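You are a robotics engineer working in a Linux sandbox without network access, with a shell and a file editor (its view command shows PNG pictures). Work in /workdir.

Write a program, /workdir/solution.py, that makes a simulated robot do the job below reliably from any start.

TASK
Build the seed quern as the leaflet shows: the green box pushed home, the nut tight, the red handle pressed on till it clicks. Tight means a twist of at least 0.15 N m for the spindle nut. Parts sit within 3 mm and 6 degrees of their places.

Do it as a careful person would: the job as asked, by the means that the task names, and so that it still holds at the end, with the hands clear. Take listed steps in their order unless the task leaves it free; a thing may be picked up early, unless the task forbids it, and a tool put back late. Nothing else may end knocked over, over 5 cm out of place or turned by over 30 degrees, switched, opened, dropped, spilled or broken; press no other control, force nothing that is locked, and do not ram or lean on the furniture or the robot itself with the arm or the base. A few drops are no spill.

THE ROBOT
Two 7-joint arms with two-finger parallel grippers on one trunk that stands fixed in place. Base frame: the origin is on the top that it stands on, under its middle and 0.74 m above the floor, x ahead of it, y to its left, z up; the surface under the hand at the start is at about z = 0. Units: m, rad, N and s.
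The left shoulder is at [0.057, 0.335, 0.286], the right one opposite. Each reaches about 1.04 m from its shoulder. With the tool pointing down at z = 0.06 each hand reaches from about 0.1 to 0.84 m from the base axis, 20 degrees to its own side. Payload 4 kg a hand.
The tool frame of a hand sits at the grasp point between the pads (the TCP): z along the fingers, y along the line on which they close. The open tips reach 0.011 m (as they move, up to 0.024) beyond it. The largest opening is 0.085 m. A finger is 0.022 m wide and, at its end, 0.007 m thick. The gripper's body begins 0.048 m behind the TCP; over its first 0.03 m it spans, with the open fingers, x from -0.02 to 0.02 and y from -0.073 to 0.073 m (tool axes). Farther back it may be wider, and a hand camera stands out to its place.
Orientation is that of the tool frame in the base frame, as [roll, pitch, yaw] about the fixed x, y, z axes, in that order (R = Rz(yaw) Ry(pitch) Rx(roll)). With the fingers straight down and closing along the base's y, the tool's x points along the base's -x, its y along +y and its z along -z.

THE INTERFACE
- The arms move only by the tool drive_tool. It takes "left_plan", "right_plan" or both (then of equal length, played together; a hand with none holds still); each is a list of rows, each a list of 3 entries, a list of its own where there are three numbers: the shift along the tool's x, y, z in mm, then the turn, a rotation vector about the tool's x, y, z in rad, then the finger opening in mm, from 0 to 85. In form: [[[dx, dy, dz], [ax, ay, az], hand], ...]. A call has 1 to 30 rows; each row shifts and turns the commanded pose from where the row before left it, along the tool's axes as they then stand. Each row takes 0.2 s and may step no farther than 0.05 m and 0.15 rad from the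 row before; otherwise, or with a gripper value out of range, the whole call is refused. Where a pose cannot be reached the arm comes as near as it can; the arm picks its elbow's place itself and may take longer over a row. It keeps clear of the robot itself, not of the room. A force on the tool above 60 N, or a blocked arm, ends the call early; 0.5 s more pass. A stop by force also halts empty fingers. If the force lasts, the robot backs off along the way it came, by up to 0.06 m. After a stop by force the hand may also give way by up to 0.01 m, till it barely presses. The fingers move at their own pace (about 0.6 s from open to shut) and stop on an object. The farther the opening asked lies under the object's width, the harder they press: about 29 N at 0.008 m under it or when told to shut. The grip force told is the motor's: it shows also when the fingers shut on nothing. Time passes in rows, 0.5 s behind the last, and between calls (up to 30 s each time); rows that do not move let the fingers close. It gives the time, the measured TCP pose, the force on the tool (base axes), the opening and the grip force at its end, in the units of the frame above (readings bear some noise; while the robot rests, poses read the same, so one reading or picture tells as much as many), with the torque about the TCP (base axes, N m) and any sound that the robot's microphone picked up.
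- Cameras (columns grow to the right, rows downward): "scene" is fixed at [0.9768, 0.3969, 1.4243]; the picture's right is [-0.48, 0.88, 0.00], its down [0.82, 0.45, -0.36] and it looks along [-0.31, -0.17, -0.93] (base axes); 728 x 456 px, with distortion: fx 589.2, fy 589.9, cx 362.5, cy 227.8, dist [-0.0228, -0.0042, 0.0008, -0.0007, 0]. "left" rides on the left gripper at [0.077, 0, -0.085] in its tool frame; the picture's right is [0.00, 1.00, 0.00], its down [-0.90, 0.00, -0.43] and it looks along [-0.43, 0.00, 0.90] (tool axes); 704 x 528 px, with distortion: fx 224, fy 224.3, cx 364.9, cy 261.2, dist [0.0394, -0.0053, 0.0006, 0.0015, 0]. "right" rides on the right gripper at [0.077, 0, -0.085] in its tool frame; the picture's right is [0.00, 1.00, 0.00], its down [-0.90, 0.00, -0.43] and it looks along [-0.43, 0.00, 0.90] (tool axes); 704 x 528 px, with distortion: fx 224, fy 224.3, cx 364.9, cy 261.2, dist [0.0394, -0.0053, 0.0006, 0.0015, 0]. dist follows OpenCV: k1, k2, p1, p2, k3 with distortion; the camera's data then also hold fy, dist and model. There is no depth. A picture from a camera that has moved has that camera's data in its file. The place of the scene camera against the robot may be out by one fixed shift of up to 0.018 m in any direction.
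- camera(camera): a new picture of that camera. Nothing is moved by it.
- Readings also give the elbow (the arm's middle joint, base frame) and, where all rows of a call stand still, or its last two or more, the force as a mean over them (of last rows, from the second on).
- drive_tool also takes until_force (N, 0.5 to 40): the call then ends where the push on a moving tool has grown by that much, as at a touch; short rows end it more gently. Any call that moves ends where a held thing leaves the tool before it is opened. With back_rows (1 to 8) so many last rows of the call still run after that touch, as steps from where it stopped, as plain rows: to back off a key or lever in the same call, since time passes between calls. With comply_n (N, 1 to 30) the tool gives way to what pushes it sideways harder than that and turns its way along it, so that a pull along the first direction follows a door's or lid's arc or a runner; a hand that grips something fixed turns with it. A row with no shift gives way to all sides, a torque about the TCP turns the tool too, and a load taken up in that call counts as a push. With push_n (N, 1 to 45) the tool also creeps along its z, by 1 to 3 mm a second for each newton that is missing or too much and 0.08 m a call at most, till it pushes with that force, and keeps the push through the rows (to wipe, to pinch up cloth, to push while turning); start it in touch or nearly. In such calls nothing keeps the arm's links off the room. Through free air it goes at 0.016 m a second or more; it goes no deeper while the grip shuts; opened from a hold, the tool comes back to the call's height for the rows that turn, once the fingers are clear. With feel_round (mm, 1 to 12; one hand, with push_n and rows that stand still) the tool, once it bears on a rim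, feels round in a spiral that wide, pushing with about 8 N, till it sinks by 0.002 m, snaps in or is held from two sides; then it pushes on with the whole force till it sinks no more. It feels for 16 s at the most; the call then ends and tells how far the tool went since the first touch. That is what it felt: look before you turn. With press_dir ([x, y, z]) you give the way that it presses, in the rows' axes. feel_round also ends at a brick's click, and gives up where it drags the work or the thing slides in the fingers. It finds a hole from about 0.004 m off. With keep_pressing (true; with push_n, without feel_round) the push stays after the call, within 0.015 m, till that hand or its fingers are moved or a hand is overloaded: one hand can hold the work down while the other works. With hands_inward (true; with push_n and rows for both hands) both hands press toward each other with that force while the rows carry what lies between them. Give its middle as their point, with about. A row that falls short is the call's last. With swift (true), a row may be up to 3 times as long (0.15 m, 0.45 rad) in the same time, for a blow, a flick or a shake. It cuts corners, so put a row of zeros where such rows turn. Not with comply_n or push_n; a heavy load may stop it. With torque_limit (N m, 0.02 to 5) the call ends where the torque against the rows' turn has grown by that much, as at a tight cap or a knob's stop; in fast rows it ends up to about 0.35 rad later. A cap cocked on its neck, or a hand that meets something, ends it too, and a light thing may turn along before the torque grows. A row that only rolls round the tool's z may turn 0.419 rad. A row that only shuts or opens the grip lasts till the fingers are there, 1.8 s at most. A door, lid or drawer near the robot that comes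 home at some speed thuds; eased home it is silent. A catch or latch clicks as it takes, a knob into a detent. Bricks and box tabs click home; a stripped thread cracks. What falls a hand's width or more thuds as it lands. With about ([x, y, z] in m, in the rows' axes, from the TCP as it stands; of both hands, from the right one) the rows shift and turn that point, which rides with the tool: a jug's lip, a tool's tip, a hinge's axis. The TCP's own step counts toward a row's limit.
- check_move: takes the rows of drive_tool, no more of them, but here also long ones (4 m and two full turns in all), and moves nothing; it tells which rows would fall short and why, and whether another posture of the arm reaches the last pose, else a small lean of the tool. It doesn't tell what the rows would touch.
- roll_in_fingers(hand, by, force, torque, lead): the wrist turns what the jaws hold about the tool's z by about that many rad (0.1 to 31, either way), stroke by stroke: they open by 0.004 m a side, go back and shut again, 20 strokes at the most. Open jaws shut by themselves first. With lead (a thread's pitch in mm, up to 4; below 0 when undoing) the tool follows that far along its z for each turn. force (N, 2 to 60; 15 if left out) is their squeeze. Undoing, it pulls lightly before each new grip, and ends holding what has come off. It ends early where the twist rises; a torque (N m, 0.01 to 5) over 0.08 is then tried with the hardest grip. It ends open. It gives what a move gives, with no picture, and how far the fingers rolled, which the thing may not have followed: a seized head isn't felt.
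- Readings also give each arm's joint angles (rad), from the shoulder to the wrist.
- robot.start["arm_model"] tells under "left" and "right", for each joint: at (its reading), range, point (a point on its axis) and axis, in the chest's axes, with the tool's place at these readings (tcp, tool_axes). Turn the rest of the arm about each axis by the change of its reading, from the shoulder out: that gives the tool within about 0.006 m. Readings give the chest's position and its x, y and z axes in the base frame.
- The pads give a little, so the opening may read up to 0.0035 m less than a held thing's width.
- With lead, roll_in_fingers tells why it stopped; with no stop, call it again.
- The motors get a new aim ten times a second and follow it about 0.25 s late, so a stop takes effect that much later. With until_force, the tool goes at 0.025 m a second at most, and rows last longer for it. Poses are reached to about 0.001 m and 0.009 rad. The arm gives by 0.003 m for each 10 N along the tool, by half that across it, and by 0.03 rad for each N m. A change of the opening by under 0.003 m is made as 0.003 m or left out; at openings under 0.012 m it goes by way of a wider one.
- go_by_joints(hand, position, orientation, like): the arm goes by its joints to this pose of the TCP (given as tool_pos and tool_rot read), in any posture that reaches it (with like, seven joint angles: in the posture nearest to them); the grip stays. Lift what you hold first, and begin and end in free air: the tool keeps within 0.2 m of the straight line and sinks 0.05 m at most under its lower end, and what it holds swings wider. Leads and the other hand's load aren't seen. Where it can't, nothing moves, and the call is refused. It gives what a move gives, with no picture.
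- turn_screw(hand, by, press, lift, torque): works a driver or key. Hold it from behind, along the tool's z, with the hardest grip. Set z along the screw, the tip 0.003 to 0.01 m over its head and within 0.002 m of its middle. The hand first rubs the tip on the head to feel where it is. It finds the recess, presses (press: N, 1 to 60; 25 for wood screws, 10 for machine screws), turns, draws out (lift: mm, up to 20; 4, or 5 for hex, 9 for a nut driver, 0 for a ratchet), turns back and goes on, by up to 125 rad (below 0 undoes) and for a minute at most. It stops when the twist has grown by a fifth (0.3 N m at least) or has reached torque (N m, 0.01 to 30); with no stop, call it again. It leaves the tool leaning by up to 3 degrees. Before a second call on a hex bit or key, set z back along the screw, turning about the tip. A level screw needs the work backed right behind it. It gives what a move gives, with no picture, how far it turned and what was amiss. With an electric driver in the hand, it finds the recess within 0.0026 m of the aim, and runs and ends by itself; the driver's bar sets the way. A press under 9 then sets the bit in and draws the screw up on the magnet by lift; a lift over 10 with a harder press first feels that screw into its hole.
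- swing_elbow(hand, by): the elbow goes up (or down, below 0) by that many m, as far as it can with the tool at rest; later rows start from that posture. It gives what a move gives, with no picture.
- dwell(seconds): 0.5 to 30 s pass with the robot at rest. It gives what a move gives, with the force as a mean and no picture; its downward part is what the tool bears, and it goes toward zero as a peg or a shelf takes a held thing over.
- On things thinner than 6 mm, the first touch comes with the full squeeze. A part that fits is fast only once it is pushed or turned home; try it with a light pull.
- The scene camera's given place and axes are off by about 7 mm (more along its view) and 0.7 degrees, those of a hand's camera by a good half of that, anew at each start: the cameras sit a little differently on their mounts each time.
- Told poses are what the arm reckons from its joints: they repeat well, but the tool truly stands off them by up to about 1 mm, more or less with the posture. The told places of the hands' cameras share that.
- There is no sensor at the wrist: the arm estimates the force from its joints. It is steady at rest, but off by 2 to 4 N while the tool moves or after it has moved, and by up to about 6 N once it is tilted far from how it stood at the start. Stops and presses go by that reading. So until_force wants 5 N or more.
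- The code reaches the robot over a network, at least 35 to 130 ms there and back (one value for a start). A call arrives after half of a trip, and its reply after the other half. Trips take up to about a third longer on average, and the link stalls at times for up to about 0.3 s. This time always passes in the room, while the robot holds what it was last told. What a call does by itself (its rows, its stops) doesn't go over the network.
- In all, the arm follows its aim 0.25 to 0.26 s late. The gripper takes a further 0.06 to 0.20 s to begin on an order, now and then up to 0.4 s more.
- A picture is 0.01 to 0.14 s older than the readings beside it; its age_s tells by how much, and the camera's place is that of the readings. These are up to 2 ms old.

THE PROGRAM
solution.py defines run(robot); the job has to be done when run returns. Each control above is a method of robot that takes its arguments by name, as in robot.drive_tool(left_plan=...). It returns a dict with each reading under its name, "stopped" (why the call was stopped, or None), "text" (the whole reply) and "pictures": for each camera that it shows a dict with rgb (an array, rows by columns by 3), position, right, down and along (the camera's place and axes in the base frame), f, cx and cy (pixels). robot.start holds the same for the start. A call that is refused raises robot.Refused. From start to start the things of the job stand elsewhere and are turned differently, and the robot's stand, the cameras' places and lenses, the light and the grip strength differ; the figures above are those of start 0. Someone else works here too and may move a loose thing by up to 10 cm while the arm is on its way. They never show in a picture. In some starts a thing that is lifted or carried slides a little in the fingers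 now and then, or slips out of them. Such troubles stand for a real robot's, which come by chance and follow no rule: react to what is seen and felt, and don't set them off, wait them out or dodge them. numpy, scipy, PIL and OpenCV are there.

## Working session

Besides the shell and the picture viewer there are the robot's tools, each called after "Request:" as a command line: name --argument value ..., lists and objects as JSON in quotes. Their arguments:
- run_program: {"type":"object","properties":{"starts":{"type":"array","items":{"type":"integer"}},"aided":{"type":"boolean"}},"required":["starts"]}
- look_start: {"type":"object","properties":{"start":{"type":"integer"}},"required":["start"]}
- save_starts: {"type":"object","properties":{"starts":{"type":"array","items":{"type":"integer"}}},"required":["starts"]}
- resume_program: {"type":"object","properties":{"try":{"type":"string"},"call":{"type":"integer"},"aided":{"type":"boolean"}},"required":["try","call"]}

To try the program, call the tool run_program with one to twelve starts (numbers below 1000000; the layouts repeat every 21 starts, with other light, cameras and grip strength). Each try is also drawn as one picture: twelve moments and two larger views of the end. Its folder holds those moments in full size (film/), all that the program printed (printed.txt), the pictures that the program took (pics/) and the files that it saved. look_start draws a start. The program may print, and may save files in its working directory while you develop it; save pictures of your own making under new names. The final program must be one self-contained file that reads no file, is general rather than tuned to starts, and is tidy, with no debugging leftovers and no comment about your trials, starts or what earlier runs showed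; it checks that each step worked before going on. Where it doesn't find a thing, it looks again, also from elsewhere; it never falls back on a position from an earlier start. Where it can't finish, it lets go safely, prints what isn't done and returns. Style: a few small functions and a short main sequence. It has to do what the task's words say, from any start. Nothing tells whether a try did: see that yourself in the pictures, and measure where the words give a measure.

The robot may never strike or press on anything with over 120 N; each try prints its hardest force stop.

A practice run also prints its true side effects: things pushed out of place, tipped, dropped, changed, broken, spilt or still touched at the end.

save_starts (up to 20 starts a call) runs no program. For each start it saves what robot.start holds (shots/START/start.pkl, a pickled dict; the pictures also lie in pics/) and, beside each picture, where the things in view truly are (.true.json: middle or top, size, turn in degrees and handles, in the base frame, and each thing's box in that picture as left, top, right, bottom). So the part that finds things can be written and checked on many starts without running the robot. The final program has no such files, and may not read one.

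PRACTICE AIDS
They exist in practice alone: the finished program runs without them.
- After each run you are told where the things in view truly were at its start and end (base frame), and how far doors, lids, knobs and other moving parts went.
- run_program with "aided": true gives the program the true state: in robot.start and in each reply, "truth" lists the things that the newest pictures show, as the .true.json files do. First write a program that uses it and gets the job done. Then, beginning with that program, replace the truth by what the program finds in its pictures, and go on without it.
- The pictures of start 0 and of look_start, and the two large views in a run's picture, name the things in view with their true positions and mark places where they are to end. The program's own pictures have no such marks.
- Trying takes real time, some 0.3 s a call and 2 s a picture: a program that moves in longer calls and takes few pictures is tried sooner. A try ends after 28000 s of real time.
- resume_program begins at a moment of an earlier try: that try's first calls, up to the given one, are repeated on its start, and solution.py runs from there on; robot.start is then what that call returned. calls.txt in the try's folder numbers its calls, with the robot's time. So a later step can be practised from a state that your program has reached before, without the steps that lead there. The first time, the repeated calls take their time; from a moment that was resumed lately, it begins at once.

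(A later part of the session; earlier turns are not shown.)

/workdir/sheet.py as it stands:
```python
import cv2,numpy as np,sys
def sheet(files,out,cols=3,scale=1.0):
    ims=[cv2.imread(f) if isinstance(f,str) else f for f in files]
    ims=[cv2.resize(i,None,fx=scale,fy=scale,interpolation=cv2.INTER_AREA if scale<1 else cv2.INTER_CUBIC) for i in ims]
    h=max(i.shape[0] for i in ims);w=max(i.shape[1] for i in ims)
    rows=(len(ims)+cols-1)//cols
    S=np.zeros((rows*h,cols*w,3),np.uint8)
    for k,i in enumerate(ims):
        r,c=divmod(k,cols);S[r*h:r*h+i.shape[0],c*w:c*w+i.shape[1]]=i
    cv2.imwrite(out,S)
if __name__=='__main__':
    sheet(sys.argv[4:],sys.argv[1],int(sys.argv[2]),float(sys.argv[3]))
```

```bash
cd /workdir && cat src/70_grasp.py src/80_job.py src/90_dev.py
```

```text
# ---------------------------------------------------------------- taking and setting down

PRICE_OF_REGRIP = 14


def grasps(arm, part):
    """Tool poses at which the fingers would shut on the part, as (cost, pose, width)."""
    R = part.T[:3, :3]
    level = unit(np.cross(R[:, 2], UP)) if abs(R[2, 2]) < 0.999 else R[:, 0]
    for rank, (point, width, depth, axis) in enumerate(GRIPS["lying " * lying(part) + part.name]):
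        across = [pose(turn=a * R[:, 2])[:3, :3] @ level for a in range(0, 360, 12)]
        for closing in across if axis is None else (R[:, axis], -R[:, axis]):
            for lean in (0, -8, 8, -16, 16, -24, 24, -32, 32) if abs(closing[2]) < 0.2 else ():
                ahead = pose(turn=lean * closing)[:3, :3] @ unit(closing * closing[2] - UP)
                T = pose(carry(part.T, point))
                T[:3, :3] = np.c_[np.cross(closing, ahead), closing, ahead]
                for short in (0, 2.5, 5):
                    if depth - short >= 1.5:
                        yield 1.5 * rank + short + arm.strain(T), T @ shift(z=depth - short - fingertip(width)), width


def room_to_grasp(bench, part, T, width):
    """The opening with which the hand best gets to T, and the gap that it then keeps from other things."""
    shut, best = [Body(gripper(min(width + 5, 85)), T)], (0, -1)
    for opening in (min(width + extra, 85) for extra in (24, 14, 8)):
        way = [Body(gripper(opening), T @ shift(z=-back)) for back in (0, 12, 25, 45, 70)]
        if clearance(shut + way[:1], bench.ground + [part], 3) > 1.6:
            best = max(best, (opening, clearance(way + shut, bench.things(part), 8)), key=lambda option: option[1])
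        if best[1] > 5:
            break
    return best


def best_grasp(bench, arms, part, price):
    """The cheapest grasp as (arm, pose, width, opening); price tells what follows from a grip."""
    least, best = np.inf, None
    for cost, T, width, arm in sorted(((*grasp, arm) for arm in arms for grasp in grasps(arm, part)), key=lambda grasp: grasp[0]):
        if cost > least - 1:
            break
        if arm.reaches(T) and arm.reaches(shift(z=40) @ T):
            cost += min(price(arm, inv(T) @ part.T, width), PRICE_OF_REGRIP)
            opening, gap = room_to_grasp(bench, part, T, width) if cost < least else (0, 0)
            if gap > 1.2 and cost + 12 / gap - 1.5 < least:
                least, best = cost + 12 / gap - 1.5, (arm, T, width, opening)
    if not best:
        raise Trouble(f"the {part.name} cannot be grasped")
    log("grasp", best[0].side, Body(None, best[1], "tool"), "width", best[2], "opening", best[3], "cost", round(least, 1))  # DEV
    return best


def best_place(bench, arm, part, grip, width, places):
    """The easiest of the places for a part held with this grip, as (cost, its number)."""
    things, tools = bench.things(part), np.array(places) @ inv(grip)
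    options = sorted((arm.strain(T), n) for n, T in enumerate(tools) if arm.reaches(T) and arm.reaches(shift(z=60) @ T))
    for cost, number in options[:20]:
        hands = [Body(gripper(min(width + extra, 85)), shift(z=up) @ tools[number]) for extra, up in ((0, 0), (12, 0), (12, 25))]
        if clearance(hands, things, 3) > 2 and clearance(hands, bench.ground, 3) > 0.5:
            return cost, number
    return np.inf, None


def approach(bench, arm, part):
    """Makes sure where a loose part and its neighbours are; gives the views, or nothing if one had to be sought."""
    views = examine(bench, arm, part)
    near = [other for other in bench.loose if other is not part and norm(other.middle - part.middle) < 230]
    missing = [other for other in near if gone(bench, other, views)] if views else [part]
    if missing:
        locate(bench, missing)
    return [] if missing else views


def take(bench, part, grasp, views):
    """Checks the part from just above it, grasps it and lifts it."""
    arm, T, width, opening = grasp
    grip, others, arm.opening = inv(T) @ part.T, bench.things(part), opening
    back = max(fingertip(opening) + 10 - carry(grip, part.shape.wire)[:, 2].min(), 20)
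    bench.travel(arm, T @ shift(z=-back))
    view = arm.look()
    seen = refine(settle(part, views + [view], others, (3, 2, 1.5)), [view], others, (1, 1, 0, 0, 0, 0.5), (2, 1.5))
    log("take", arm.side, round(support([seen], [view], others), 2), (seen.middle - part.middle).round(1))  # DEV
    show([view], [seen], others)  # DEV
    if support([seen], [view], others) < 0.2:
        raise Trouble(f"the {part.name} has been moved")
    T, part.T = pose(seen.middle - part.middle) @ T, seen.T
    if not arm.feel(T, 8, 5):
        raise Trouble(f"the fingers met something on their way to the {part.name}")
    arm.hold(part, width)
    arm.move(shift(z=30) @ arm.tool, 10)
    sight_held(arm)


def leave(arm, room=12, back=45):
    """Opens the fingers and draws them off the part."""
    arm.release(room)
    arm.move(arm.aim @ shift(z=-back), 15)


def lower(arm, place, rise, force=8):
    """Lowers the held part onto its place; gives how far above it the part has come to rest."""
    arm.move(shift(z=rise + 3) @ place @ inv(arm.grip), 5)
    log("above", (arm.held.T[:3, 3] - place[:3, 3]).round(1), "tilt", round(angle_between(arm.held.T[:3, 2], place[:3, 2]), 2))  # DEV
    arm.feel(shift(z=-1) @ place @ inv(arm.grip), force)
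    log("lowered", (arm.held.T[:3, 3] - place[:3, 3]).round(1), arm.reply[arm.side + "_ft_force"])  # DEV
    return arm.held.T[2, 3] - place[2, 3]


def spare_places(bench, part):
    """For the roomiest spots on the board, the poses in which the part could rest there."""
    resting = pose((*-part.middle[:2], BOARD_TOP - part.wire[:, 2].min())) @ part.T
    spots = carry(bench.board.T, list(itertools.product(range(-360, 361, 20), range(-110, 111, 20), [BOARD_TOP + 8])))
    room = np.min([thing.distance(spots, 200) for thing in bench.things(part) + [bench.runway()]], axis=0)
    merit = np.minimum(room - part.shape.radius, 45) - 0.06 * norm(spots - (480, 0, 0), axis=1)
    for x, y, _ in spots[np.argsort(-merit)[:60]]:
        places = [shift(x, y) @ spin(angle) @ resting for angle in range(0, 360, 20)]
        yield [T for T in places if clearance([part.at(T)], bench.things(part)) > 12]


def set_level(part):
    """The pose in which the part comes to rest on the board."""
    axis = part.T[:3, 2]
    T = turned_about(part.middle, swing(axis, unit(axis * (1, 1, 0)) if lying(part) else UP)) @ part.T
    return shift(z=BOARD_TOP - part.at(T).wire[:, 2].min()) @ T


def put_aside(bench, arm):
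    """Sets the held part down where it has room."""
    part = arm.held
    for places in filter(None, spare_places(bench, part)):
        cost, number = best_place(bench, arm, part, arm.grip, arm.width, places)
        if cost < PRICE_OF_REGRIP:
            log("park", part.name, part.at(places[number]))  # DEV
            bench.look_from(arm, shift(z=30) @ places[number] @ inv(arm.grip))
            lower(arm, places[number], 6)
            leave(arm)
            part.T = set_level(part)
            return
    raise Trouble(f"there is no room to set the {part.name} down")


def meeting_pose(arm):
    return pose((480, 0, 230), (-45 * arm.sign, 0, 0)) @ spin(270 * arm.sign) @ FINGERS_DOWN


def price_of_passing(part, grip, width):
    """A lying part can be passed on if its top end, which points away from the camera, stands well out."""
    ends = carry(grip, [(0, 0, 0), (0, 0, 2 * part.shape.middle[2])])
    top = ends[:, 0].argmin() if part.name == "pillar" else 1
    return 0 if width < 30 and ends[top, 0] < {"pillar": -44, "handle": -34}[part.name] else np.inf


def pass_on(bench, giver):
    """Hands a lying pillar or handle to the other hand, which takes it by its top end; gives that arm."""
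    taker, part = bench.other(giver), giver.held
    if giver.grip[0, 2] > 0:
        giver.grip = giver.grip @ shift(z=2 * part.shape.middle[2]) @ pose(turn=(180, 0, 0))
    bench.travel(giver, meeting_pose(giver) @ pose(-carry(giver.grip, part.shape.middle)))
    sight_held(giver)
    (point, width, depth, _), axis = GRIPS[part.name][0], meeting_pose(taker)[:3, 2]

    def grasp():
        T = pose(carry(part.T, point), swing(axis, -part.T[:3, 2]))
        T[:3, :3] = T[:3, :3] @ meeting_pose(taker)[:3, :3]
        return T @ shift(z=depth - fingertip(width))

    taker.opening = width + 24
    bench.travel(taker, grasp() @ shift(z=-90), alone=False)
    views = []
    for back in (60, 25):
        taker.move(grasp() @ shift(z=-back), 15)
        views.append(taker.look())
        hand = giver.bodies(giver.tool)[:1]
        seen = refine(part, views, hand, (3, 3, 3, 1, 1, 1), (8, 6, 4, 3, 2, 1.5, 1.5))
        log("offered", round(support([seen], views, hand), 2), (seen.middle - part.middle).round(1), turn_of(seen.T @ inv(part.T)).round(1))  # DEV
        show(views[-1:], [seen], hand)  # DEV
        part.T = seen.T
    if not taker.feel(grasp(), 8, 5):
        raise Trouble(f"the hands could not pass the {part.name}")
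    taker.hold(part, width)
    leave(giver, 20, 110)
    bench.travel(giver, giver.rest, alone=False)
    taker.read(giver.reply)
    return taker


def pick_up(bench, part, price):
    """Picks the part up, if need be with a grip that is only good for putting it aside; gives the arm."""
    for _ in range(3):
        arm = best_grasp(bench, bench.arms, part, price)[0]
        views = approach(bench, arm, part)
        if views:
            take(bench, part, best_grasp(bench, [arm], part, price), views)
            return arm
    raise Trouble(f"the {part.name} does not stay where it was seen")


def move_aside(bench, part):
    put_aside(bench, pick_up(bench, part, lambda *grip: 0))


def fetch(bench, part, *stations):
    """Gets the part into a hand that can bring it to one place of each station; gives that arm."""
    def price(arm, grip, width):
        if lying(part):
            return price_of_passing(part, grip, width)
        if part.name == "nut" and angle_between(grip[:3, 2], -UP) > 5:
            return np.inf
        return max(best_place(bench, arm, part, grip, width, places())[0] for places in stations)

    for _ in range(3):
        arm = pick_up(bench, part, price)
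        if price(arm, arm.grip, arm.width) < PRICE_OF_REGRIP + 3:
            return pass_on(bench, arm) if lying(part) else arm
        put_aside(bench, arm)
    raise Trouble(f"no grip brings the {part.name} to its place")


def hover(bench, arm, places, rise):
    """Brings the held part to that height over a place, sighting it and the quern; gives the place and the views."""
    number = best_place(bench, arm, arm.held, arm.grip, arm.width, places())[1]
    if number is None:
        raise Trouble(f"the hand cannot bring the {arm.held.name} to its place")
    views = [bench.look_from(arm, shift(z=rise + 30) @ places()[number] @ inv(arm.grip) @ shift(x=-55))]
    sight_quern(bench, arm, views)
    T = shift(z=rise + 8) @ places()[number] @ inv(arm.grip)
    arm.follow(arm.path(arm.aim, shift(z=max(arm.aim[2, 3] - T[2, 3], 0)) @ T, 20))
    arm.move(T, 15)
    views.append(sight_held(arm))
    sight_quern(bench, arm, views)
    return places()[number], views


def confirm(bench, arm, part, place):
    """Looks whether the part that was let go sits at its place, and if so counts it as built."""
    view = arm.look()
    others = bench.things(part)
    seen = refine(part.at(place), [view], others, (2, 2, 1, 0, 0, 2), (5, 3, 2, 1.5, 1.5))
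    merit, off = support([seen], [view], others), seen.T[:3, 3] - place[:3, 3]
    log("confirm", part.name, round(merit, 2), off.round(1), turn_of(inv(place) @ seen.T).round(1))  # DEV
    show([view], [seen], others)  # DEV
    part.T = seen.T
    if merit < 0.25 or norm(off) > 2.8:
        raise Trouble(f"the {part.name} does not sit at its place")
    bench.loose.remove(part)
    bench.built.append(part)


def install(bench, part, places, rise):
    """Sets a part onto or into one of its places, which it leaves when lifted by rise."""
    arm = fetch(bench, part, places)
    for _ in range(3):
        place, _ = hover(bench, arm, places, rise)
        if lower(arm, place, rise) < 3:
            leave(arm)
            return confirm(bench, arm, part, place)
        arm.move(shift(z=rise + 8) @ place @ inv(arm.grip), 8)
    raise Trouble(f"the {part.name} does not go onto its place")


# ---------------------------------------------------------------- the steps of the leaflet

def all_round(T):
    return [T @ spin(angle) for angle in range(0, 360, 15)]


def fit_pillar(bench):
    base = bench.built[0]
    free = [corner for corner in CORNERS
            if all(norm(part.T[:3, 3] - carry(base.T, (*corner, 11))) > 10 for part in bench.built)]
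    pillar = min((part for part in bench.loose if part.name == "pillar"), key=lambda part: norm(part.middle - base.middle))
    install(bench, pillar, lambda: [T for corner in free for T in all_round(base.T @ shift(*corner, 11))], 11)


def make_room(bench):
    """Moves away the small parts that the deck would put out of the hand's reach."""
    for part in map(bench.named, ("handle", "nut")):
        if clearance([part], bench.built) < 25:
            move_aside(bench, part)


def fit_deck(bench):
    base = bench.built[0]
    install(bench, bench.named("deck"), lambda: [base.T @ shift(z=72) @ spin(angle) for angle in (0, 180)], 11)


def on_rails(base, nose, up=0, pitch=0):
    """The box's pose with its front lower edge at that y of the base, and that far above the base's top."""
    return base.T @ pose((0, nose, 22 + up), (-pitch, 0, 0)) @ shift(y=-75)


def insert_box(bench, box):
    """Carries the box in under the deck, nose down, as far as the hand can go with it; gives the arm."""
    base = bench.built[0]
    for part in list(bench.loose):
        if part is not box and part.wire[:, 2].max() > base.T[2, 3] + 20 and clearance([part], [bench.runway()]) < 0:
            move_aside(bench, part)
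    arm = fetch(bench, box, lambda: [on_rails(base, -92, 3, 10)], lambda: [on_rails(base, 20)])
    over = on_rails(base, 110, 60) @ inv(arm.grip)
    ahead = np.sign(over[:3, 0] @ base.T[:3, 1]) * base.T[:3, 1]
    views = [bench.look_from(arm, pose(side * 150 * base.T[:3, 0] + 25 * base.T[:3, 1] - 60 * ahead) @ over) for side in (-1, 1)]
    sight_quern(bench, arm, views)
    bench.travel(arm, on_rails(base, -92, 3, 10) @ inv(arm.grip))
    sight_held(arm)
    for nose, up, pitch in ((-80, 2.5, 10), (-20, 1.5, 4), (20, 1, 0), (20, -0.5, 0)):
        done = arm.feel(on_rails(base, nose, up, pitch) @ inv(arm.grip), 8, 4)
        log("slid", done, (inv(on_rails(base, nose, up, pitch)) @ box.T)[:3, 3].round(1), arm.reply[arm.side + "_ft_force"], arm.reply["stopped"])  # DEV
    leave(arm, 14, 60)
    return arm


def slide_box(bench):
    base, box = bench.built[0], bench.named("box")
    arm = insert_box(bench, box)
    yaw = split_tool(arm.tool)[1]
    yaw = min((bearing(side * base.T[:, 1]) for side in (-1, 1)), key=lambda option: abs(wrap(option - yaw)))

    def pushing(nose):
        """The shut fingers, with their side against the knob."""
        knob = carry(on_rails(base, nose), (0, -91 - 11, 17))
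        return arm.ease(tool_at(knob, yaw, max(nose - 20, 0) / 7 * base.T[:3, 0]) @ shift(z=-fingertip(0)))

    arm.opening = 0
    arm.move(arm.ease(shift(z=45) @ pushing(10)), 10)
    arm.feel(pushing(10), 8, 5)
    arm.feel(pushing(70), 10, 4)
    done = arm.feel(pushing(80), 6, 1)
    log("pushed", done, (inv(base.T) @ arm.tool)[:3, 3] - (inv(base.T) @ pushing(76))[:3, 3], arm.reply[arm.side + "_ft_force"], arm.reply["stopped"])  # DEV
    arm.move(pushing(40), 15)
    box.T = on_rails(base, 76)
    view = bench.look_from(arm, tool_at(carry(base.T, (0, -150, 70)), bearing(base.T[:, 0]) + 180 * (abs(wrap(bearing(base.T[:, 0]) - arm.easy_yaw(base.middle))) > 90)))
    sight_quern(bench, arm, [view])
    confirm(bench, arm, box, on_rails(base, 76))


def fit_bed_stone(bench):
    deck = bench.named("deck")
    install(bench, bench.named("bed stone"), lambda: all_round(deck.T @ shift(z=12)), 64)


def fit_runner(bench):
    base, bed = bench.built[0], bench.named("bed stone")
    install(bench, bench.named("runner"), lambda: [pose(carry(bed.T, (0, 0, 18)), turn_of(base.T))], 46)


def screw_nut(bench):
    deck, nut = bench.named("deck"), bench.named("nut")

    def places():
        return all_round(deck.T @ shift(z=73))

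    arm = fetch(bench, nut, places)
    place, _ = hover(bench, arm, places, 4)
    yaw = arm.easy_yaw(nut.middle) + 90
    place = place @ spin(yaw - arm.yaw)
    arm.move(shift(z=12) @ place @ inv(arm.grip))
    lower(arm, shift(z=-1) @ place, 5, 6)
    around = tool_at(carry(deck.T, (0, 0, 68 + fingertip(30))), yaw)
    for angle in [175] + [350] * 12:
        tight = arm.roll(angle, 0.3)
        log("rolled", (inv(around) @ arm.tool)[:3, 3].round(1), arm.reply["stopped"], arm.reply.get("fingers rolled"))  # DEV
        if tight:
            break
        arm.opening = 46
        arm.move(around)
    arm.opening = 46; arm.move(around); arm.fingers(20)  # DEV
    for a in list(range(0, 16, 1)) + list(range(15, -12, -1)):  # DEV
        arm.follow([around @ spin(a * 1.0)] * 3); arm.aim = around @ spin(a * 1.0)  # DEV
        log("TQ", a, round(wrap(yaw - arm.yaw), 1), arm.reply[arm.side + "_moment"][2])  # DEV
    leave(arm, 16)
    confirm(bench, arm, nut, deck.T @ shift(z=65))


def fit_hopper(bench):
    runner = bench.named("runner")
    install(bench, bench.named("hopper"), lambda: all_round(runner.T @ shift(z=20)), 28)


def press_handle(bench):
    runner, handle = bench.named("runner"), bench.named("handle")

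    def places():
        return all_round(runner.T @ PIN)

    arm = fetch(bench, handle, places)
    place, views = hover(bench, arm, places, 46)
    before = runner.T
    runner.T = by_its_pin(runner, views, bench.things(runner, handle)).T
    place = pose(carry(runner.T, PIN[:3, 3]) - carry(before, PIN[:3, 3])) @ place
    arm.move(shift(z=54) @ place @ inv(arm.grip), 8)
    arm.sounds = ""
    if lower(arm, place, 16) > 4:
        raise Trouble("the handle does not go onto its pin")
    leave(arm, 12, 35)
    top = tool_at(carry(place, (0, 0, 68 + fingertip(0))), arm.yaw)
    arm.fingers(0)
    arm.move(shift(z=4) @ top, 8)
    for force in (12, 20, 28, 36, 45):
        if "snap" not in arm.sounds:
            arm.press(force)
            log("pressed", force, (arm.tool[:3, 3] - top[:3, 3]).round(1), arm.reply[arm.side + "_ft_force"], arm.reply["stopped"], arm.sounds)  # DEV
    arm.move(shift(z=15) @ top, 8)
    arm.fingers(60)
    confirm(bench, arm, handle, place)


STEPS = [fit_pillar] * 4 + [make_room, fit_deck, slide_box, fit_bed_stone, fit_runner, screw_nut, fit_hopper, press_handle]


def run(robot):
    robot = dev_start(robot)  # DEV
    bench = Bench(robot)
    DEV["bench"] = bench  # DEV
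    try:
        for arm in bench.arms:
            arm.reset()
        survey(bench, (0, 0, 0))
        for step in STEPS:
            log("STEP", step.__name__)  # DEV
            step(bench)
        for arm in bench.arms:
            bench.travel(arm, arm.rest, alone=False)
    except Trouble as trouble:
        print("Not done:", trouble)
    finally:  # DEV
        dev_end()  # DEV
import pickle, time, os, traceback
DEV = dict(t=0, calls=0, ims=[], views=[], lines=[], live=False)
def fmt(b):
    if isinstance(b, Body):
        if b.name == "tool":
            p, yaw, lean = split_tool(b.T); return f"<tool {p.round().tolist()} yaw {yaw:.0f} lean {norm(lean):.0f}>"
        return f"<{b.name} {b.T[:3, 3].round(1).tolist()} yaw {bearing(b.T[:, 0]):.1f} tilt {angle_between(b.T[:3, 2], UP):.1f}>"
    if isinstance(b, np.ndarray): return str([float(x) for x in b.round(2).ravel()]).replace(", ", ",")
    return str(b).replace("np.float64", "").replace("np.float32", "")
def log(*a):
    line = f"{DEV['t']:.0f}/{DEV['calls']} " + " ".join(map(fmt, a)).replace("\n", " ")
    DEV["lines"].append(line)
    if DEV["live"]:
        with open("log.txt", "a") as f: f.write(line + "\n")
    else: print(line)
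def note_view(view):
    view.call = DEV["calls"]; b = DEV.get("bench"); a = view.arm
    DEV["views"].append(dict(call=view.call, side=a.side, tool=view.tool, gap=a.gap, mount=a.mount.copy(), held=(a.held.name, a.grip.copy()) if a.held else None,
                             things=[(t.name, t.T.copy()) for t in b.things()] if b else []))
def show(views, bodies, others):
    if DEV["live"]:
        for v in views:
            im = sketch(v, bodies, others, 320); cv2.putText(im, f"{v.call} {bodies[-1].name}", (2, 12), 0, .45, (0, 255, 255)); cv2.imwrite(f"show/{len(DEV['ims']):03d}_{v.call}.jpg", im); DEV["ims"].append(0)
def checkpoint(name): log("CHECKPOINT", name)
def brief(text, kw):
    side = kw.get("hand") or ("left" if "left_plan" in kw else "right" if "right_plan" in kw else "")
    if not side: return ""
    other = "right_" if side == "left" else "left_"
    return " | ".join(l.replace(side + "_", "").replace(", ", ",") for l in text.splitlines() if not l.startswith((other, "chest")) and "joints allow" not in l)
class Spy:
    def __init__(s, r): s.r = r; s.start = r.start; s.Refused = r.Refused
    def __getattr__(s, k):
        f = getattr(s.r, k)
        def g(**kw):
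            DEV["calls"] += 1; out = f(**kw); DEV["t"] = out.get("t", DEV["t"])
            with open("replies.txt", "a") as fh: fh.write(f"{DEV['calls']} {k} { {a: (len(b) if 'plan' in a else b) for a, b in kw.items()} } {brief(out['text'], kw)}\n")
            if "truth" in out: DEV.setdefault("truth", []).append((DEV["calls"], out["truth"]))
            odd = {a: b for a, b in out.items() if k != "camera" and a not in s.start and a != "truth" and "mean force" not in a and "joints allow" not in a and not a.startswith(("stopped in row", "fingers rolled", "strokes"))}
            if odd: log("ODD", odd)
            return out
        return g
def dev_start(robot):
    DEV["live"] = True; os.makedirs("show", exist_ok=True); DEV["t0"] = time.time(); return Spy(robot)
def dev_end():
    log("END real", round(time.time() - DEV["t0"]), "cpu", round(time.process_time()), traceback.format_exc()[-600:] if "NoneType: None" not in traceback.format_exc() else "")
    pickle.dump(dict(views=DEV["views"], truth=DEV.get("truth")), open("views.pkl", "wb")); print(DEV["lines"][-2][:150])
```

```bash
cd /workdir && cat dry.py off.py && ls runs | tail -20 && cat runs/016_start3/log.txt | cut -c1-220
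```

```text
# dry run: fake kinematic robot, vision stubbed by the true world.  python3 dry.py [-v] layouts...
from off import *
import off,copy,traceback
G=off.__dict__
WORLD=pickle.load(open('/workdir/world.pkl','rb'))
class Refused(Exception): pass
class Fake:
    Refused=Refused
    def __init__(s,things):
        s.things=things;s.tool={a:tool_at((450,380*g,290),180) for a,g in(('left',1),('right',-1))};s.gap={'left':85,'right':85};s.held={'left':None,'right':None}
        s.tw={'left':0,'right':0};s.n=0;s.lastn=0;s.t=0;s.worst=[];s.maxtw=0;s.start=s.reply();s.start['pictures']={a:dict(position=[0,0,0],right=[1,0,0],down=[0,1,0],along=[0,0,1]) for a in s.tool}
    def easy(s,a,p): g=1 if a=='left' else -1;return 180*g+1.1*bearing(p-np.array([58,335*g,286]))
    def reply(s,text=''):
        r=dict(stopped=None,text=text,t=s.t)
        for a,T in s.tool.items():
            r[a+'_tool_pos']=(T[:3,3]/1e3).tolist();r[a+'_tool_rot']=Rotation.from_matrix(T[:3,:3]).as_euler('xyz').tolist();r[a+'_finger_gap']=s.gap[a]/1e3
            r[a+'_joint angles']=[0]*6+[-np.radians(s.tw[a])*(1 if a=='left' else -1)];r[a+'_ft_force']=[0,0,0];r[a+'_mean force']=[0,0,0];r[a+'_moment']=[0,0,0]
        DEV['t']=s.t;DEV['calls']=s.n
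        return r
    def put(s,a,T):
        s.tool[a]=T;p,yaw,lean=split_tool(T);s.tw[a]+=wrap(yaw-s.easy(a,p)-s.tw[a]);s.maxtw=max(s.maxtw,abs(s.tw[a]))
        if abs(s.tw[a])>172: s.note('twist',a,s.tw[a])
        arm=[x for x in DEV['bench'].arms if x.side==a][0]
        if not arm.reaches(T): s.note('reach',a,0)
        hand=[Body(gripper(round(s.gap[a])),T,'hand')];o='left' if a=='right' else 'right'
        h=s.held[a]
        if h: h[0].T=T@h[1]
        for th in s.things+[TABLE,Body(gripper(round(s.gap[o])),s.tool[o],'otherhand')]:
            if h and th is h[0]: continue
            if th.name=='box' and s.gap[a]==0 and s.n>s.lastn-1 and clearance(hand,[th],5)<0: th.T=th.T@shift(y=-clearance(hand,[th],5)+.1)
            c=clearance(hand,[th],5)
            if c<.8 and not(th.name=='board' and c>.3) and s.gap[a]>0 or c<-1.5: s.note('hand',th.name,c)
            if h and th.name!='otherhand':
                c=clearance([h[0]],[th],5)
                if c<-2.2 and (h[0].name,th.name) not in(('pillar','base'),('deck','pillar'),('handle','runner')): s.note(h[0].name,th.name,c)
    def note(s,a,b,c):
        if not any(w[1:3]==(a,b) and w[0]>s.n-3 for w in s.worst): s.worst.append((s.n,a,b,round(float(c),1)));log('!!',a,b,round(c,1))
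    def drive_tool(s,left_plan=None,right_plan=None,**o):
        a='left' if left_plan else 'right';rows=left_plan or right_plan;s.n+=1;assert len(rows)<=30
        for d,w,op in rows:
            if norm(d)>50 or norm(w)>.15 or not 0<=op<=85: raise Refused(f'row {d} {w} {op}')
            T=s.tool[a]@pose(d,np.degrees(w));s.t+=max(.2,norm(d)/25*('until_force' in o))
            if op>s.gap[a]:
                h=s.held[a];s.held[a]=None;s.gap[a]=op
                if h and h[0].wire[:,2].min()<12: h[0].T=set_level(h[0])
            elif op<s.gap[a]-.5 and not s.held[a]:
                s.gap[a],s.held[a]=s.close(a,T,op)
            s.put(a,T)
        s.t+=.6
        return s.reply('click' if o.get('until_force',0)>10 or 'push_n' in o else '')
    def close(s,a,T,op):
        for g in np.arange(s.gap[a],op,-.5):
            tip=fingertip(g);P=carry(T,[(x,y*g/2,z) for x in np.arange(-11,12,1) for y in(-1,1) for z in np.arange(tip-20,tip+.1,1)])
            for th in s.things:
                if th.name not in('board','leaflet','base') and th.distance(P).min()<0: return g,(th,inv(T)@th.T)
        return op,None
    def go_by_joints(s,hand,position,orientation,like):
        s.n+=1;s.t+=7;T=pose(np.array(position)*1e3);T[:3,:3]=Rotation.from_euler('xyz',orientation).as_matrix();s.tw[hand]=0;s.put(hand,T);return s.reply()
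    def roll_in_fingers(s,hand,**o):
        s.n+=1;s.t+=40;nut=[t for t in s.things if t.name=='nut'][0];deck=[t for t in s.things if t.name=='deck'][0]
        dz=deck.T[2,3]+65-nut.T[2,3];nut.T=shift(z=dz)@nut.T;s.held[hand]=None;s.gap[hand]=38;s.put(hand,shift(z=dz)@s.tool[hand]);r=s.reply('the twist rose');r['stopped']='twist';return r
    def dwell(s,seconds): s.t+=seconds;return s.reply()
class FView:
    def __init__(s,arm): s.arm=arm;s.tool=arm.tool.copy();arm.robot.t+=.3
    def hide(s,*a): pass
def world(n):
    th=[Body(SHAPES[k],T.copy(),k) for k,T in WORLD[n]]
    for t in th:
        if t.name in('board','base') or (t.name!='leaflet' and angle_between(t.T[:3,2],UP)<4): t.T=pose((*t.T[:2,3],0 if t.name=='board' or t.T[2,3]<4 else 9),(0,0,bearing(t.T[:,0])))
    return th
def dry(things):
    R=Fake(things)
    def fsurvey(bench,*a):
        c=[t.at(t.T.copy()) for t in things];board=c[0]
        bench.board=board;bench.built=[t for t in c if t.name=='base'];bench.loose=[t for t in c[2:] if t.name!='base']
        bench.ground=[TABLE,Body(Shape(board.shape.pieces[0]),board.T)];bench.fixed=[c[1],Body(Shape(*board.shape.pieces[1:]),board.T,'rack')]
    G.update(survey=fsurvey,settle=lambda b,*a,**k:b.at(b.T),refine=lambda b,*a,**k:b.at(b.T),nudge=lambda b,v:(1,b),align=lambda *a,**k:np.eye(4),support=lambda *a:.8,marks=lambda *a:np.full(200,.8),
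        right_way_round=lambda b,*a:b,by_its_pin=lambda b,*a:b,dev_start=lambda r:r,dev_end=lambda:0,show=lambda *a:0,nearest_views=lambda v,*a:v)
    Arm.look=lambda s:FView(s)
    def flog(*a):
        line=f"{DEV['t']:.0f}/{DEV['calls']} "+" ".join(map(fmt,a));DEV['lines'].append(line)
        if VERB and a[0] not in('held','quern','above','lowered','confirm','examined','at grasp','offered'): print(line[:170])
    G['log']=flog;globals()['log']=flog;DEV['lines']=[]
    try: G['run'](R)
    except Exception: print(traceback.format_exc()[-900:])
    return R
VERB='-v' in sys.argv
if __name__=='__main__':
    for n in [int(a) for a in sys.argv[1:] if a!='-v'] or range(21):
        t0=time.time();R=dry(world(n))
        print('==',n,'t',round(R.t),'cpu',round(time.time()-t0),'tw',round(R.maxtw),'parked',[l.split()[2] for l in DEV['lines'] if ' park ' in l],R.worst,flush=True)
# offline helpers: load the src modules and recorded surveys
import glob,pickle,types,sys,time
from sheet import sheet
for f in sorted(glob.glob('/workdir/src/*.py')): exec(compile(open(f).read(),f,'exec'),globals())
def survey(n): return pickle.load(open(glob.glob(f'/workdir/runs/00[789]_start{n}/survey.pkl')[0],'rb'))
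NAMES={'quern base':'base','pillar':'pillar','meal scoop box':'box','quern deck':'deck','bed stone':'bed stone','runner stone':'runner','hopper':'hopper','spindle nut':'nut','turning handle':'handle'}
NOM=pose((77,0,-85));NOM[:3,:3]=np.array([(0,1,0),(-.9028,0,-.43),(-.43,0,.9028)]).T
def views_of(D,mode='tool'):
    arms={s:types.SimpleNamespace(side=s,mount=NOM.copy(),gap=85,tool=None) for s in('left','right')};V=[]
    for l in D['log']:
        a=arms[l['side']];a.tool=l['tool'].copy();C=camera_pose(l['pic'])@inv(NOM)
        if mode=='cam': a.tool=C
        if mode=='mix': a.tool[:3,:3]=C[:3,:3]
        v=View(l['pic'],a);v.tag=l['tag'];v.ok=norm((inv(l['goal'])@l['tool'])[:3,3])<5 and norm(turn_of(inv(l['goal'])@l['tool']))<3;V.append(v)
    return arms,V
def ref_views(n):
    R=pickle.load(open('/workdir/ref.pkl','rb'))[n];D=survey(n);arms,V=views_of(D)
    for s in R['mounts']: arms[s].mount=R['mounts'][s]
    return [v for v in V if v.ok and v.arm.side in R['mounts']],[Body(SHAPES[k],T,k) for k,T in R['parts']],D
import json
def run_views(d):
    """views of a dev run, keyed by call; each has .things (name,T) and .held"""
    P=pickle.load(open(f'/workdir/runs/{d}/views.pkl','rb'));out={}
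    fs=sorted(f for f in glob.glob(f'/workdir/runs/{d}/pics/*.png') if not f.split('/')[-1].startswith('000'))
    assert len(fs)==len(P['views']),(len(fs),len(P['views']))
    class L(dict):
        def __missing__(s,c):
            r,f=out[c];pic=json.load(open(f[:-4]+'.json'));pic['rgb']=cv2.imread(f)[...,::-1]
            v=View(pic,types.SimpleNamespace(side=r['side'],tool=r['tool'],gap=r['gap'],mount=r['mount']));v.call=c;v.file=f
            v.things=[Body(SHAPES.get(k) or Shape(*SHAPES['board'].pieces[1:]),T,k) for k,T in r['things']]
            v.held=r['held'] and Body(SHAPES[r['held'][0]],r['tool']@r['held'][1],r['held'][0]);s[c]=v;return v
    for r,f in zip(P['views'],fs): out[r['call']]=r,f
    l=L();l.calls=list(out);return l
def thing(v,name): return [t for t in v.things if t.name==name][0]
009_start35
009_start36
009_start37
009_start38
009_start39
009_start40
009_start41
010_start1
011_start1
012_start1
013_start1
014_start1
014_start10
014_start11
015_start1
015_start10
015_start11
016_start20
016_start3
016_start5
49/19 way round base [399.0,155.0]
75/26 calibrated right <base [468.0, -26.7, 9.0] yaw -177.6 tilt 0.0> [(0.77), (0.82), (0.83), (0.82)] [-3.0,-2.7,6.0]
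90/33 calibrated left <base [467.1, -27.5, 9.0] yaw -178.0 tilt 0.0> [(0.76), (0.82), (0.82), (0.81)] [2.2,0.7,-9.6]
90/33 spotted 0.76 <deck [490.8, -243.1, 8.5] yaw 94.3 tilt 0.0>
90/33 way round box [92.0,13.0]
90/33 spotted 0.68 <box [442.3, 107.6, 8.4] yaw 90.5 tilt 0.0>
90/33 pin 0.3 276.0 0.06
90/33 spotted 0.75 <runner [586.2, 273.1, 9.5] yaw -86.5 tilt 0.0>
90/33 spotted 0.74 <bed stone [432.1, 273.1, 9.5] yaw 0.1 tilt 0.0>
90/33 spotted 0.67 <hopper [680.9, 113.3, 10.5] yaw 0.2 tilt 15.3>
90/33 way round handle [147.0,83.0]
90/33 spotted 0.62 <handle [549.5, 109.3, 18.8] yaw -146.6 tilt 90.3>
90/33 spotted 0.6 <pillar [482.7, -416.4, 9.3] yaw 0.1 tilt 0.0>
90/33 spotted 0.56 <pillar [587.7, -401.1, 9.8] yaw 0.4 tilt 0.0>
90/33 spotted 0.36 <pillar [691.4, -316.3, -0.4] yaw 3.3 tilt 0.0>
114/38 examined [0.54,0.68] <pillar [690.8, -317.0, 0.8] yaw 3.0 tilt 0.0> moved [-0.7,-0.7,1.2]
114/38 spotted 0.27 <pillar [672.7, -375.2, 15.6] yaw 174.3 tilt 95.9>
119/42 examined [0.53,0.52] <pillar [672.2, -375.8, 16.1] yaw 174.4 tilt 95.8> moved [-0.5,-0.5,0.6]
119/42 spotted 0.69 <nut [655.2, -87.1, 10.0] yaw 3.6 tilt 0.0>
119/42 board <board [508.2, -53.6, -0.6] yaw 90.4 tilt 0.0> <leaflet [280.5, -25.8, -0.0] yaw 94.7 tilt 51.7> <rack [508.2, -53.6, -0.6] yaw 90.4 tilt 0.0>
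119/42 STEP fit_pillar
119/42 grasp right <tool [691.0, -317.0, 63.0] yaw 177 lean 0> width 22 opening 46 cost 3.9
126/46 examined [0.57,0.68] <pillar [690.6, -317.2, 0.6] yaw 4.3 tilt 0.0> moved [-0.2,-0.1,-0.2]
126/46 grasp right <tool [691.0, -317.0, 63.0] yaw 178 lean 0> width 22 opening 46 cost 3.9
129/48 take right 0.63 [0.1,0.2,0.1]
134/52 held pillar 0.54 [0.54,0.41,0.44,0.2] [0.01,0.55,0.01] free [-0.09,0.57,0.25] [0.2,0.3,-0.1] gap 22.0
137/53 END real 121 cpu 28 
```

```bash
cd /workdir && cat runs/016_start20/log.txt | cut -c1-200 | tail -120
```

```text
410/229 held runner 0.71 [0.71,0.71,0.37,0.37] [-0.03,0.02,0.09] free [-0.08,0.01,0.19] [0.0,0.0,-0.0] gap 47.4
410/229 quern 0.77 [-0.4,-0.1,-0.0] -0.05
413/232 held runner 0.72 [0.72,0.72,0.36,0.36] [-0.02,-0.0,0.03] free [-0.04,-0.0,0.07] [-0.0,-0.0,0.1] gap 47.4
413/232 quern 0.77 [0.2,0.1,-0.3] 0.05
415/233 above [0.1,0.2,49.0] tilt 0.09
419/234 lowered [-0.1,-0.1,0.1] [3.5, -0.7, -3.4]
421/237 confirm runner 0.78 [-0.3,0.1,-0.0] [-0.0,0.0,-0.0]
421/237 STEP screw_nut
421/237 grasp left <tool [351.0, -19.0, 35.0] yaw 154 lean 0> width 30 opening 54 cost 4.1
428/241 examined [0.65,0.69] <nut [351.3, -19.5, 9.4] yaw 4.5 tilt 0.0> moved [0.3,-0.1,0.7]
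428/241 grasp left <tool [351.0, -20.0, 36.0] yaw 155 lean 0> width 30 opening 54 cost 4.1
433/243 take left 0.55 [0.0,0.0,-0.4]
437/247 held nut 0.57 [0.59,0.6,0.21,0.18] [-0.08,0.0,-0.05] free [-1.62,0.02,1.55] [0.0,-1.2,0.0] gap 29.6
440/249 held nut 0.54 [0.54,0.55,0.08,0.11] [-0.03,0.05,-0.02] free [-1.1,0.04,1.08] [0.0,-0.9,0.0] gap 29.6
440/249 quern 0.79 [0.2,0.1,0.2] -0.08
443/252 held nut 0.56 [0.59,0.6,0.17,0.13] [-0.02,0.03,-0.01] free [-1.39,0.03,1.44] [0.0,-1.2,0.0] gap 29.6
443/252 quern 0.8 [0.1,0.0,0.1] 0.05
448/254 above [-0.3,0.4,8.2] tilt 0.29
449/255 short left stopped in row 5 (left hand): the force on the tool changed by as much [-0.5,-0.2,-1.9] [0.1,0.1,-0.4] [0.293, 0.66, -0.55, 1.449, 0.361, 1.134, -1.794]
449/255 lowered [-0.5,-0.2,0.9] [-1.6, 2.3, 1.5]
458/256 rolled [-0.1,-0.3,-6.8] None 3.054
486/258 rolled [-0.6,-0.4,0.7] None 6.109
513/260 rolled [-0.4,-0.5,1.5] None 6.109
540/262 rolled [-0.3,-0.3,0.4] None 6.109
568/264 rolled [-0.7,-0.6,1.1] None 6.109
596/266 rolled [-1.1,-0.8,0.3] None 6.109
620/268 rolled [-0.8,-0.9,0.6] the twist at the wrist rose to the torque asked for 3.944
627/271 TQ 0 0.0 -0.15
629/272 TQ 1 0.6 -0.07
630/273 TQ 2 1.7 -0.09
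631/274 TQ 3 2.6 -0.17
632/275 TQ 4 3.9 -0.12
633/276 TQ 5 5.0 0.02
634/277 TQ 6 5.7 0.03
636/278 TQ 7 6.6 0.08
637/279 TQ 8 7.5 0.1
638/280 TQ 9 8.5 0.16
639/281 TQ 10 9.5 0.13
640/282 TQ 11 10.2 0.22
641/283 TQ 12 11.2 0.3
642/284 TQ 13 12.1 0.34
644/285 TQ 14 13.3 0.26
645/286 TQ 15 14.2 0.14
646/287 TQ 15 14.3 0.11
647/288 TQ 14 13.9 -0.18
649/289 TQ 13 12.8 -0.22
650/290 TQ 12 11.9 -0.14
651/291 TQ 11 11.1 -0.32
653/292 TQ 10 10.2 -0.3
654/293 TQ 9 9.4 -0.36
655/294 TQ 8 8.4 -0.41
656/295 TQ 7 7.4 -0.52
657/296 TQ 6 6.4 -0.54
658/297 TQ 5 5.5 -0.52
660/298 TQ 4 4.5 -0.52
661/299 TQ 3 3.6 -0.52
662/300 TQ 2 2.6 -0.57
663/301 TQ 1 1.5 -0.54
664/302 TQ 0 0.5 -0.57
665/303 TQ -1 -0.6 -0.59
666/304 TQ -2 -1.5 -0.53
668/305 TQ -3 -2.7 -0.48
669/306 TQ -4 -3.6 -0.46
670/307 TQ -5 -4.8 -0.37
671/308 TQ -6 -5.8 -0.31
672/309 TQ -7 -6.5 -0.3
673/310 TQ -8 -7.6 -0.26
675/311 TQ -9 -8.8 -0.39
676/312 TQ -10 -10.0 -0.42
677/313 TQ -11 -10.7 -0.4
680/316 confirm nut 0.59 [-1.7,-0.8,-0.1] [0.0,0.0,-0.0]
680/316 STEP fit_hopper
680/316 grasp left <tool [630.0, 207.0, 57.0] yaw 162 lean 0> width 68 opening 85 cost 4.0
686/320 examined [-0.05,-0.02] <hopper [624.0, 209.0, 6.5] yaw -0.1 tilt 0.0> moved [-5.9,1.8,-3.1]
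722/337 spotted 0.79 <hopper [615.6, 296.0, 9.3] yaw -1.9 tilt 0.0>
722/337 grasp left <tool [616.0, 296.0, 56.0] yaw 172 lean 0> width 68 opening 85 cost 3.9
736/342 examined [0.76,0.8] <hopper [615.8, 296.3, 9.5] yaw -1.8 tilt 0.0> moved [0.2,0.2,0.2]
736/342 grasp left <tool [616.0, 296.0, 56.0] yaw 172 lean 0> width 68 opening 85 cost 3.9
739/344 take left 0.72 [-0.3,0.2,-0.1]
743/348 held hopper 0.73 [0.73,0.73,0.59,0.11] [-0.06,-0.21,0.04] free [-0.32,-0.21,0.28] [-0.0,-0.3,-0.0] gap 67.7
746/350 held hopper 0.7 [0.71,0.71,0.36,0.08] [-0.04,-0.01,0.02] free [-0.26,-0.01,0.23] [0.0,-0.3,0.0] gap 67.7
746/350 quern 0.76 [-1.4,-0.5,-0.2] 0.8
749/353 held hopper 0.72 [0.72,0.72,0.44,0.17] [-0.03,-0.01,0.03] free [-0.15,-0.01,0.14] [0.0,-0.1,0.0] gap 67.7
749/353 quern 0.79 [0.0,0.0,-0.0] 0.04
751/354 above [0.1,-0.3,31.1] tilt 0.19
754/355 lowered [0.4,0.0,-0.3] [1.0, 0.1, 1.9]
756/358 confirm hopper 0.73 [0.1,0.2,-0.5] [-0.0,0.0,0.0]
756/358 STEP press_handle
756/358 grasp right <tool [601.0, -144.0, 28.0] yaw -179 lean 0> width 68 opening 85 cost 24.2
767/363 way round handle [26.0,13.0]
767/363 examined [0.54,0.48] <handle [601.5, -178.8, 17.7] yaw -88.9 tilt 90.5> moved [-0.4,-0.9,0.7]
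767/363 grasp right <tool [601.0, -145.0, 28.0] yaw -179 lean 0> width 68 opening 85 cost 24.2
772/365 take right 0.46 [-0.2,0.6,0.5]
776/369 held handle 0.51 [0.53,0.52,0.18,0.15] [0.02,-0.27,0.03] free [-0.83,-0.05,1.31] [-0.0,0.0,-0.0] gap 68.1
776/369 park handle <handle [492.5, -188.2, 18.7] yaw -69.0 tilt 90.6>
780/371 held handle 0.52 [0.51,0.52,0.21,0.16] [-0.0,-0.04,0.02] free [-1.54,-0.55,2.05] [-0.0,0.0,0.2] gap 68.1
782/372 above [0.1,-0.1,8.9] tilt 0.17
783/373 lowered [0.3,-0.0,-0.3] [-1.0, -0.8, 5.4]
786/375 grasp left <tool [484.0, -166.0, 36.0] yaw 112 lean 0> width 18 opening 42 cost 2.6
797/380 way round handle [42.0,-7.0]
797/380 examined [0.55,0.55] <handle [493.2, -189.4, 18.1] yaw -94.9 tilt 90.3> moved [0.5,-1.1,-0.0]
797/380 grasp left <tool [484.0, -167.0, 36.0] yaw 111 lean 0> width 18 opening 42 cost 2.6
800/382 take left 0.64 [0.1,0.2,0.4]
804/386 held handle 0.53 [0.53,0.53,0.02,-0.03] [-0.03,-0.19,-0.0] free [-0.53,-0.28,0.72] [-0.0,-0.0,-0.1] gap 17.0
812/389 held handle 0.4 [0.42,0.22,0.17,0.13] [-0.0,-0.01,0.02] free [-0.28,-0.04,0.48] [0.0,0.1,-0.1] gap 17.0
818/392 offered 0.45 [0.9,0.8,-0.9] [1.0,-0.2,-0.2]
820/394 offered 0.49 [0.1,-0.6,0.0] [0.7,-0.0,-0.0]
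836/401 held handle 0.4 [0.42,0.38,0.36,0.29] [0.04,0.43,0.02] free [0.08,0.38,-1.19] [-0.0,1.6,0.1] gap 17.0
836/401 quern 0.78 [0.1,0.5,0.2] -0.1
839/404 held handle 0.43 [0.46,0.41,0.42,0.33] [0.03,0.07,0.02] free [-0.05,0.04,-1.18] [-0.0,1.5,0.0] gap 17.0
839/404 quern 0.78 [-0.0,0.0,0.2] 0.0
839/404 pin 0.3 0.0 0.12
844/406 above [0.8,-0.2,18.9] tilt 0.37
846/407 lowered [1.0,0.1,0.2] [-0.5, 1.3, 2.4]
854/412 pressed 12 [0.6,0.9,-1.0] [-0.7, -0.3, 12.7] None 
856/413 ODD {'heard': 'snap'}
856/413 pressed 20 [0.4,1.1,-2.0] [-3.5, -1.3, 19.9] None snap
858/414 short right None [-0.6,0.8,12.8] [0.3,-0.1,-0.0] [0.461, 0.824, -0.735, 1.051, 0.515, 1.436, -0.26]
859/416 confirm handle 0.55 [0.4,0.2,-0.5] [0.0,0.0,0.0]
864/418 END real 1081 cpu 53 
```

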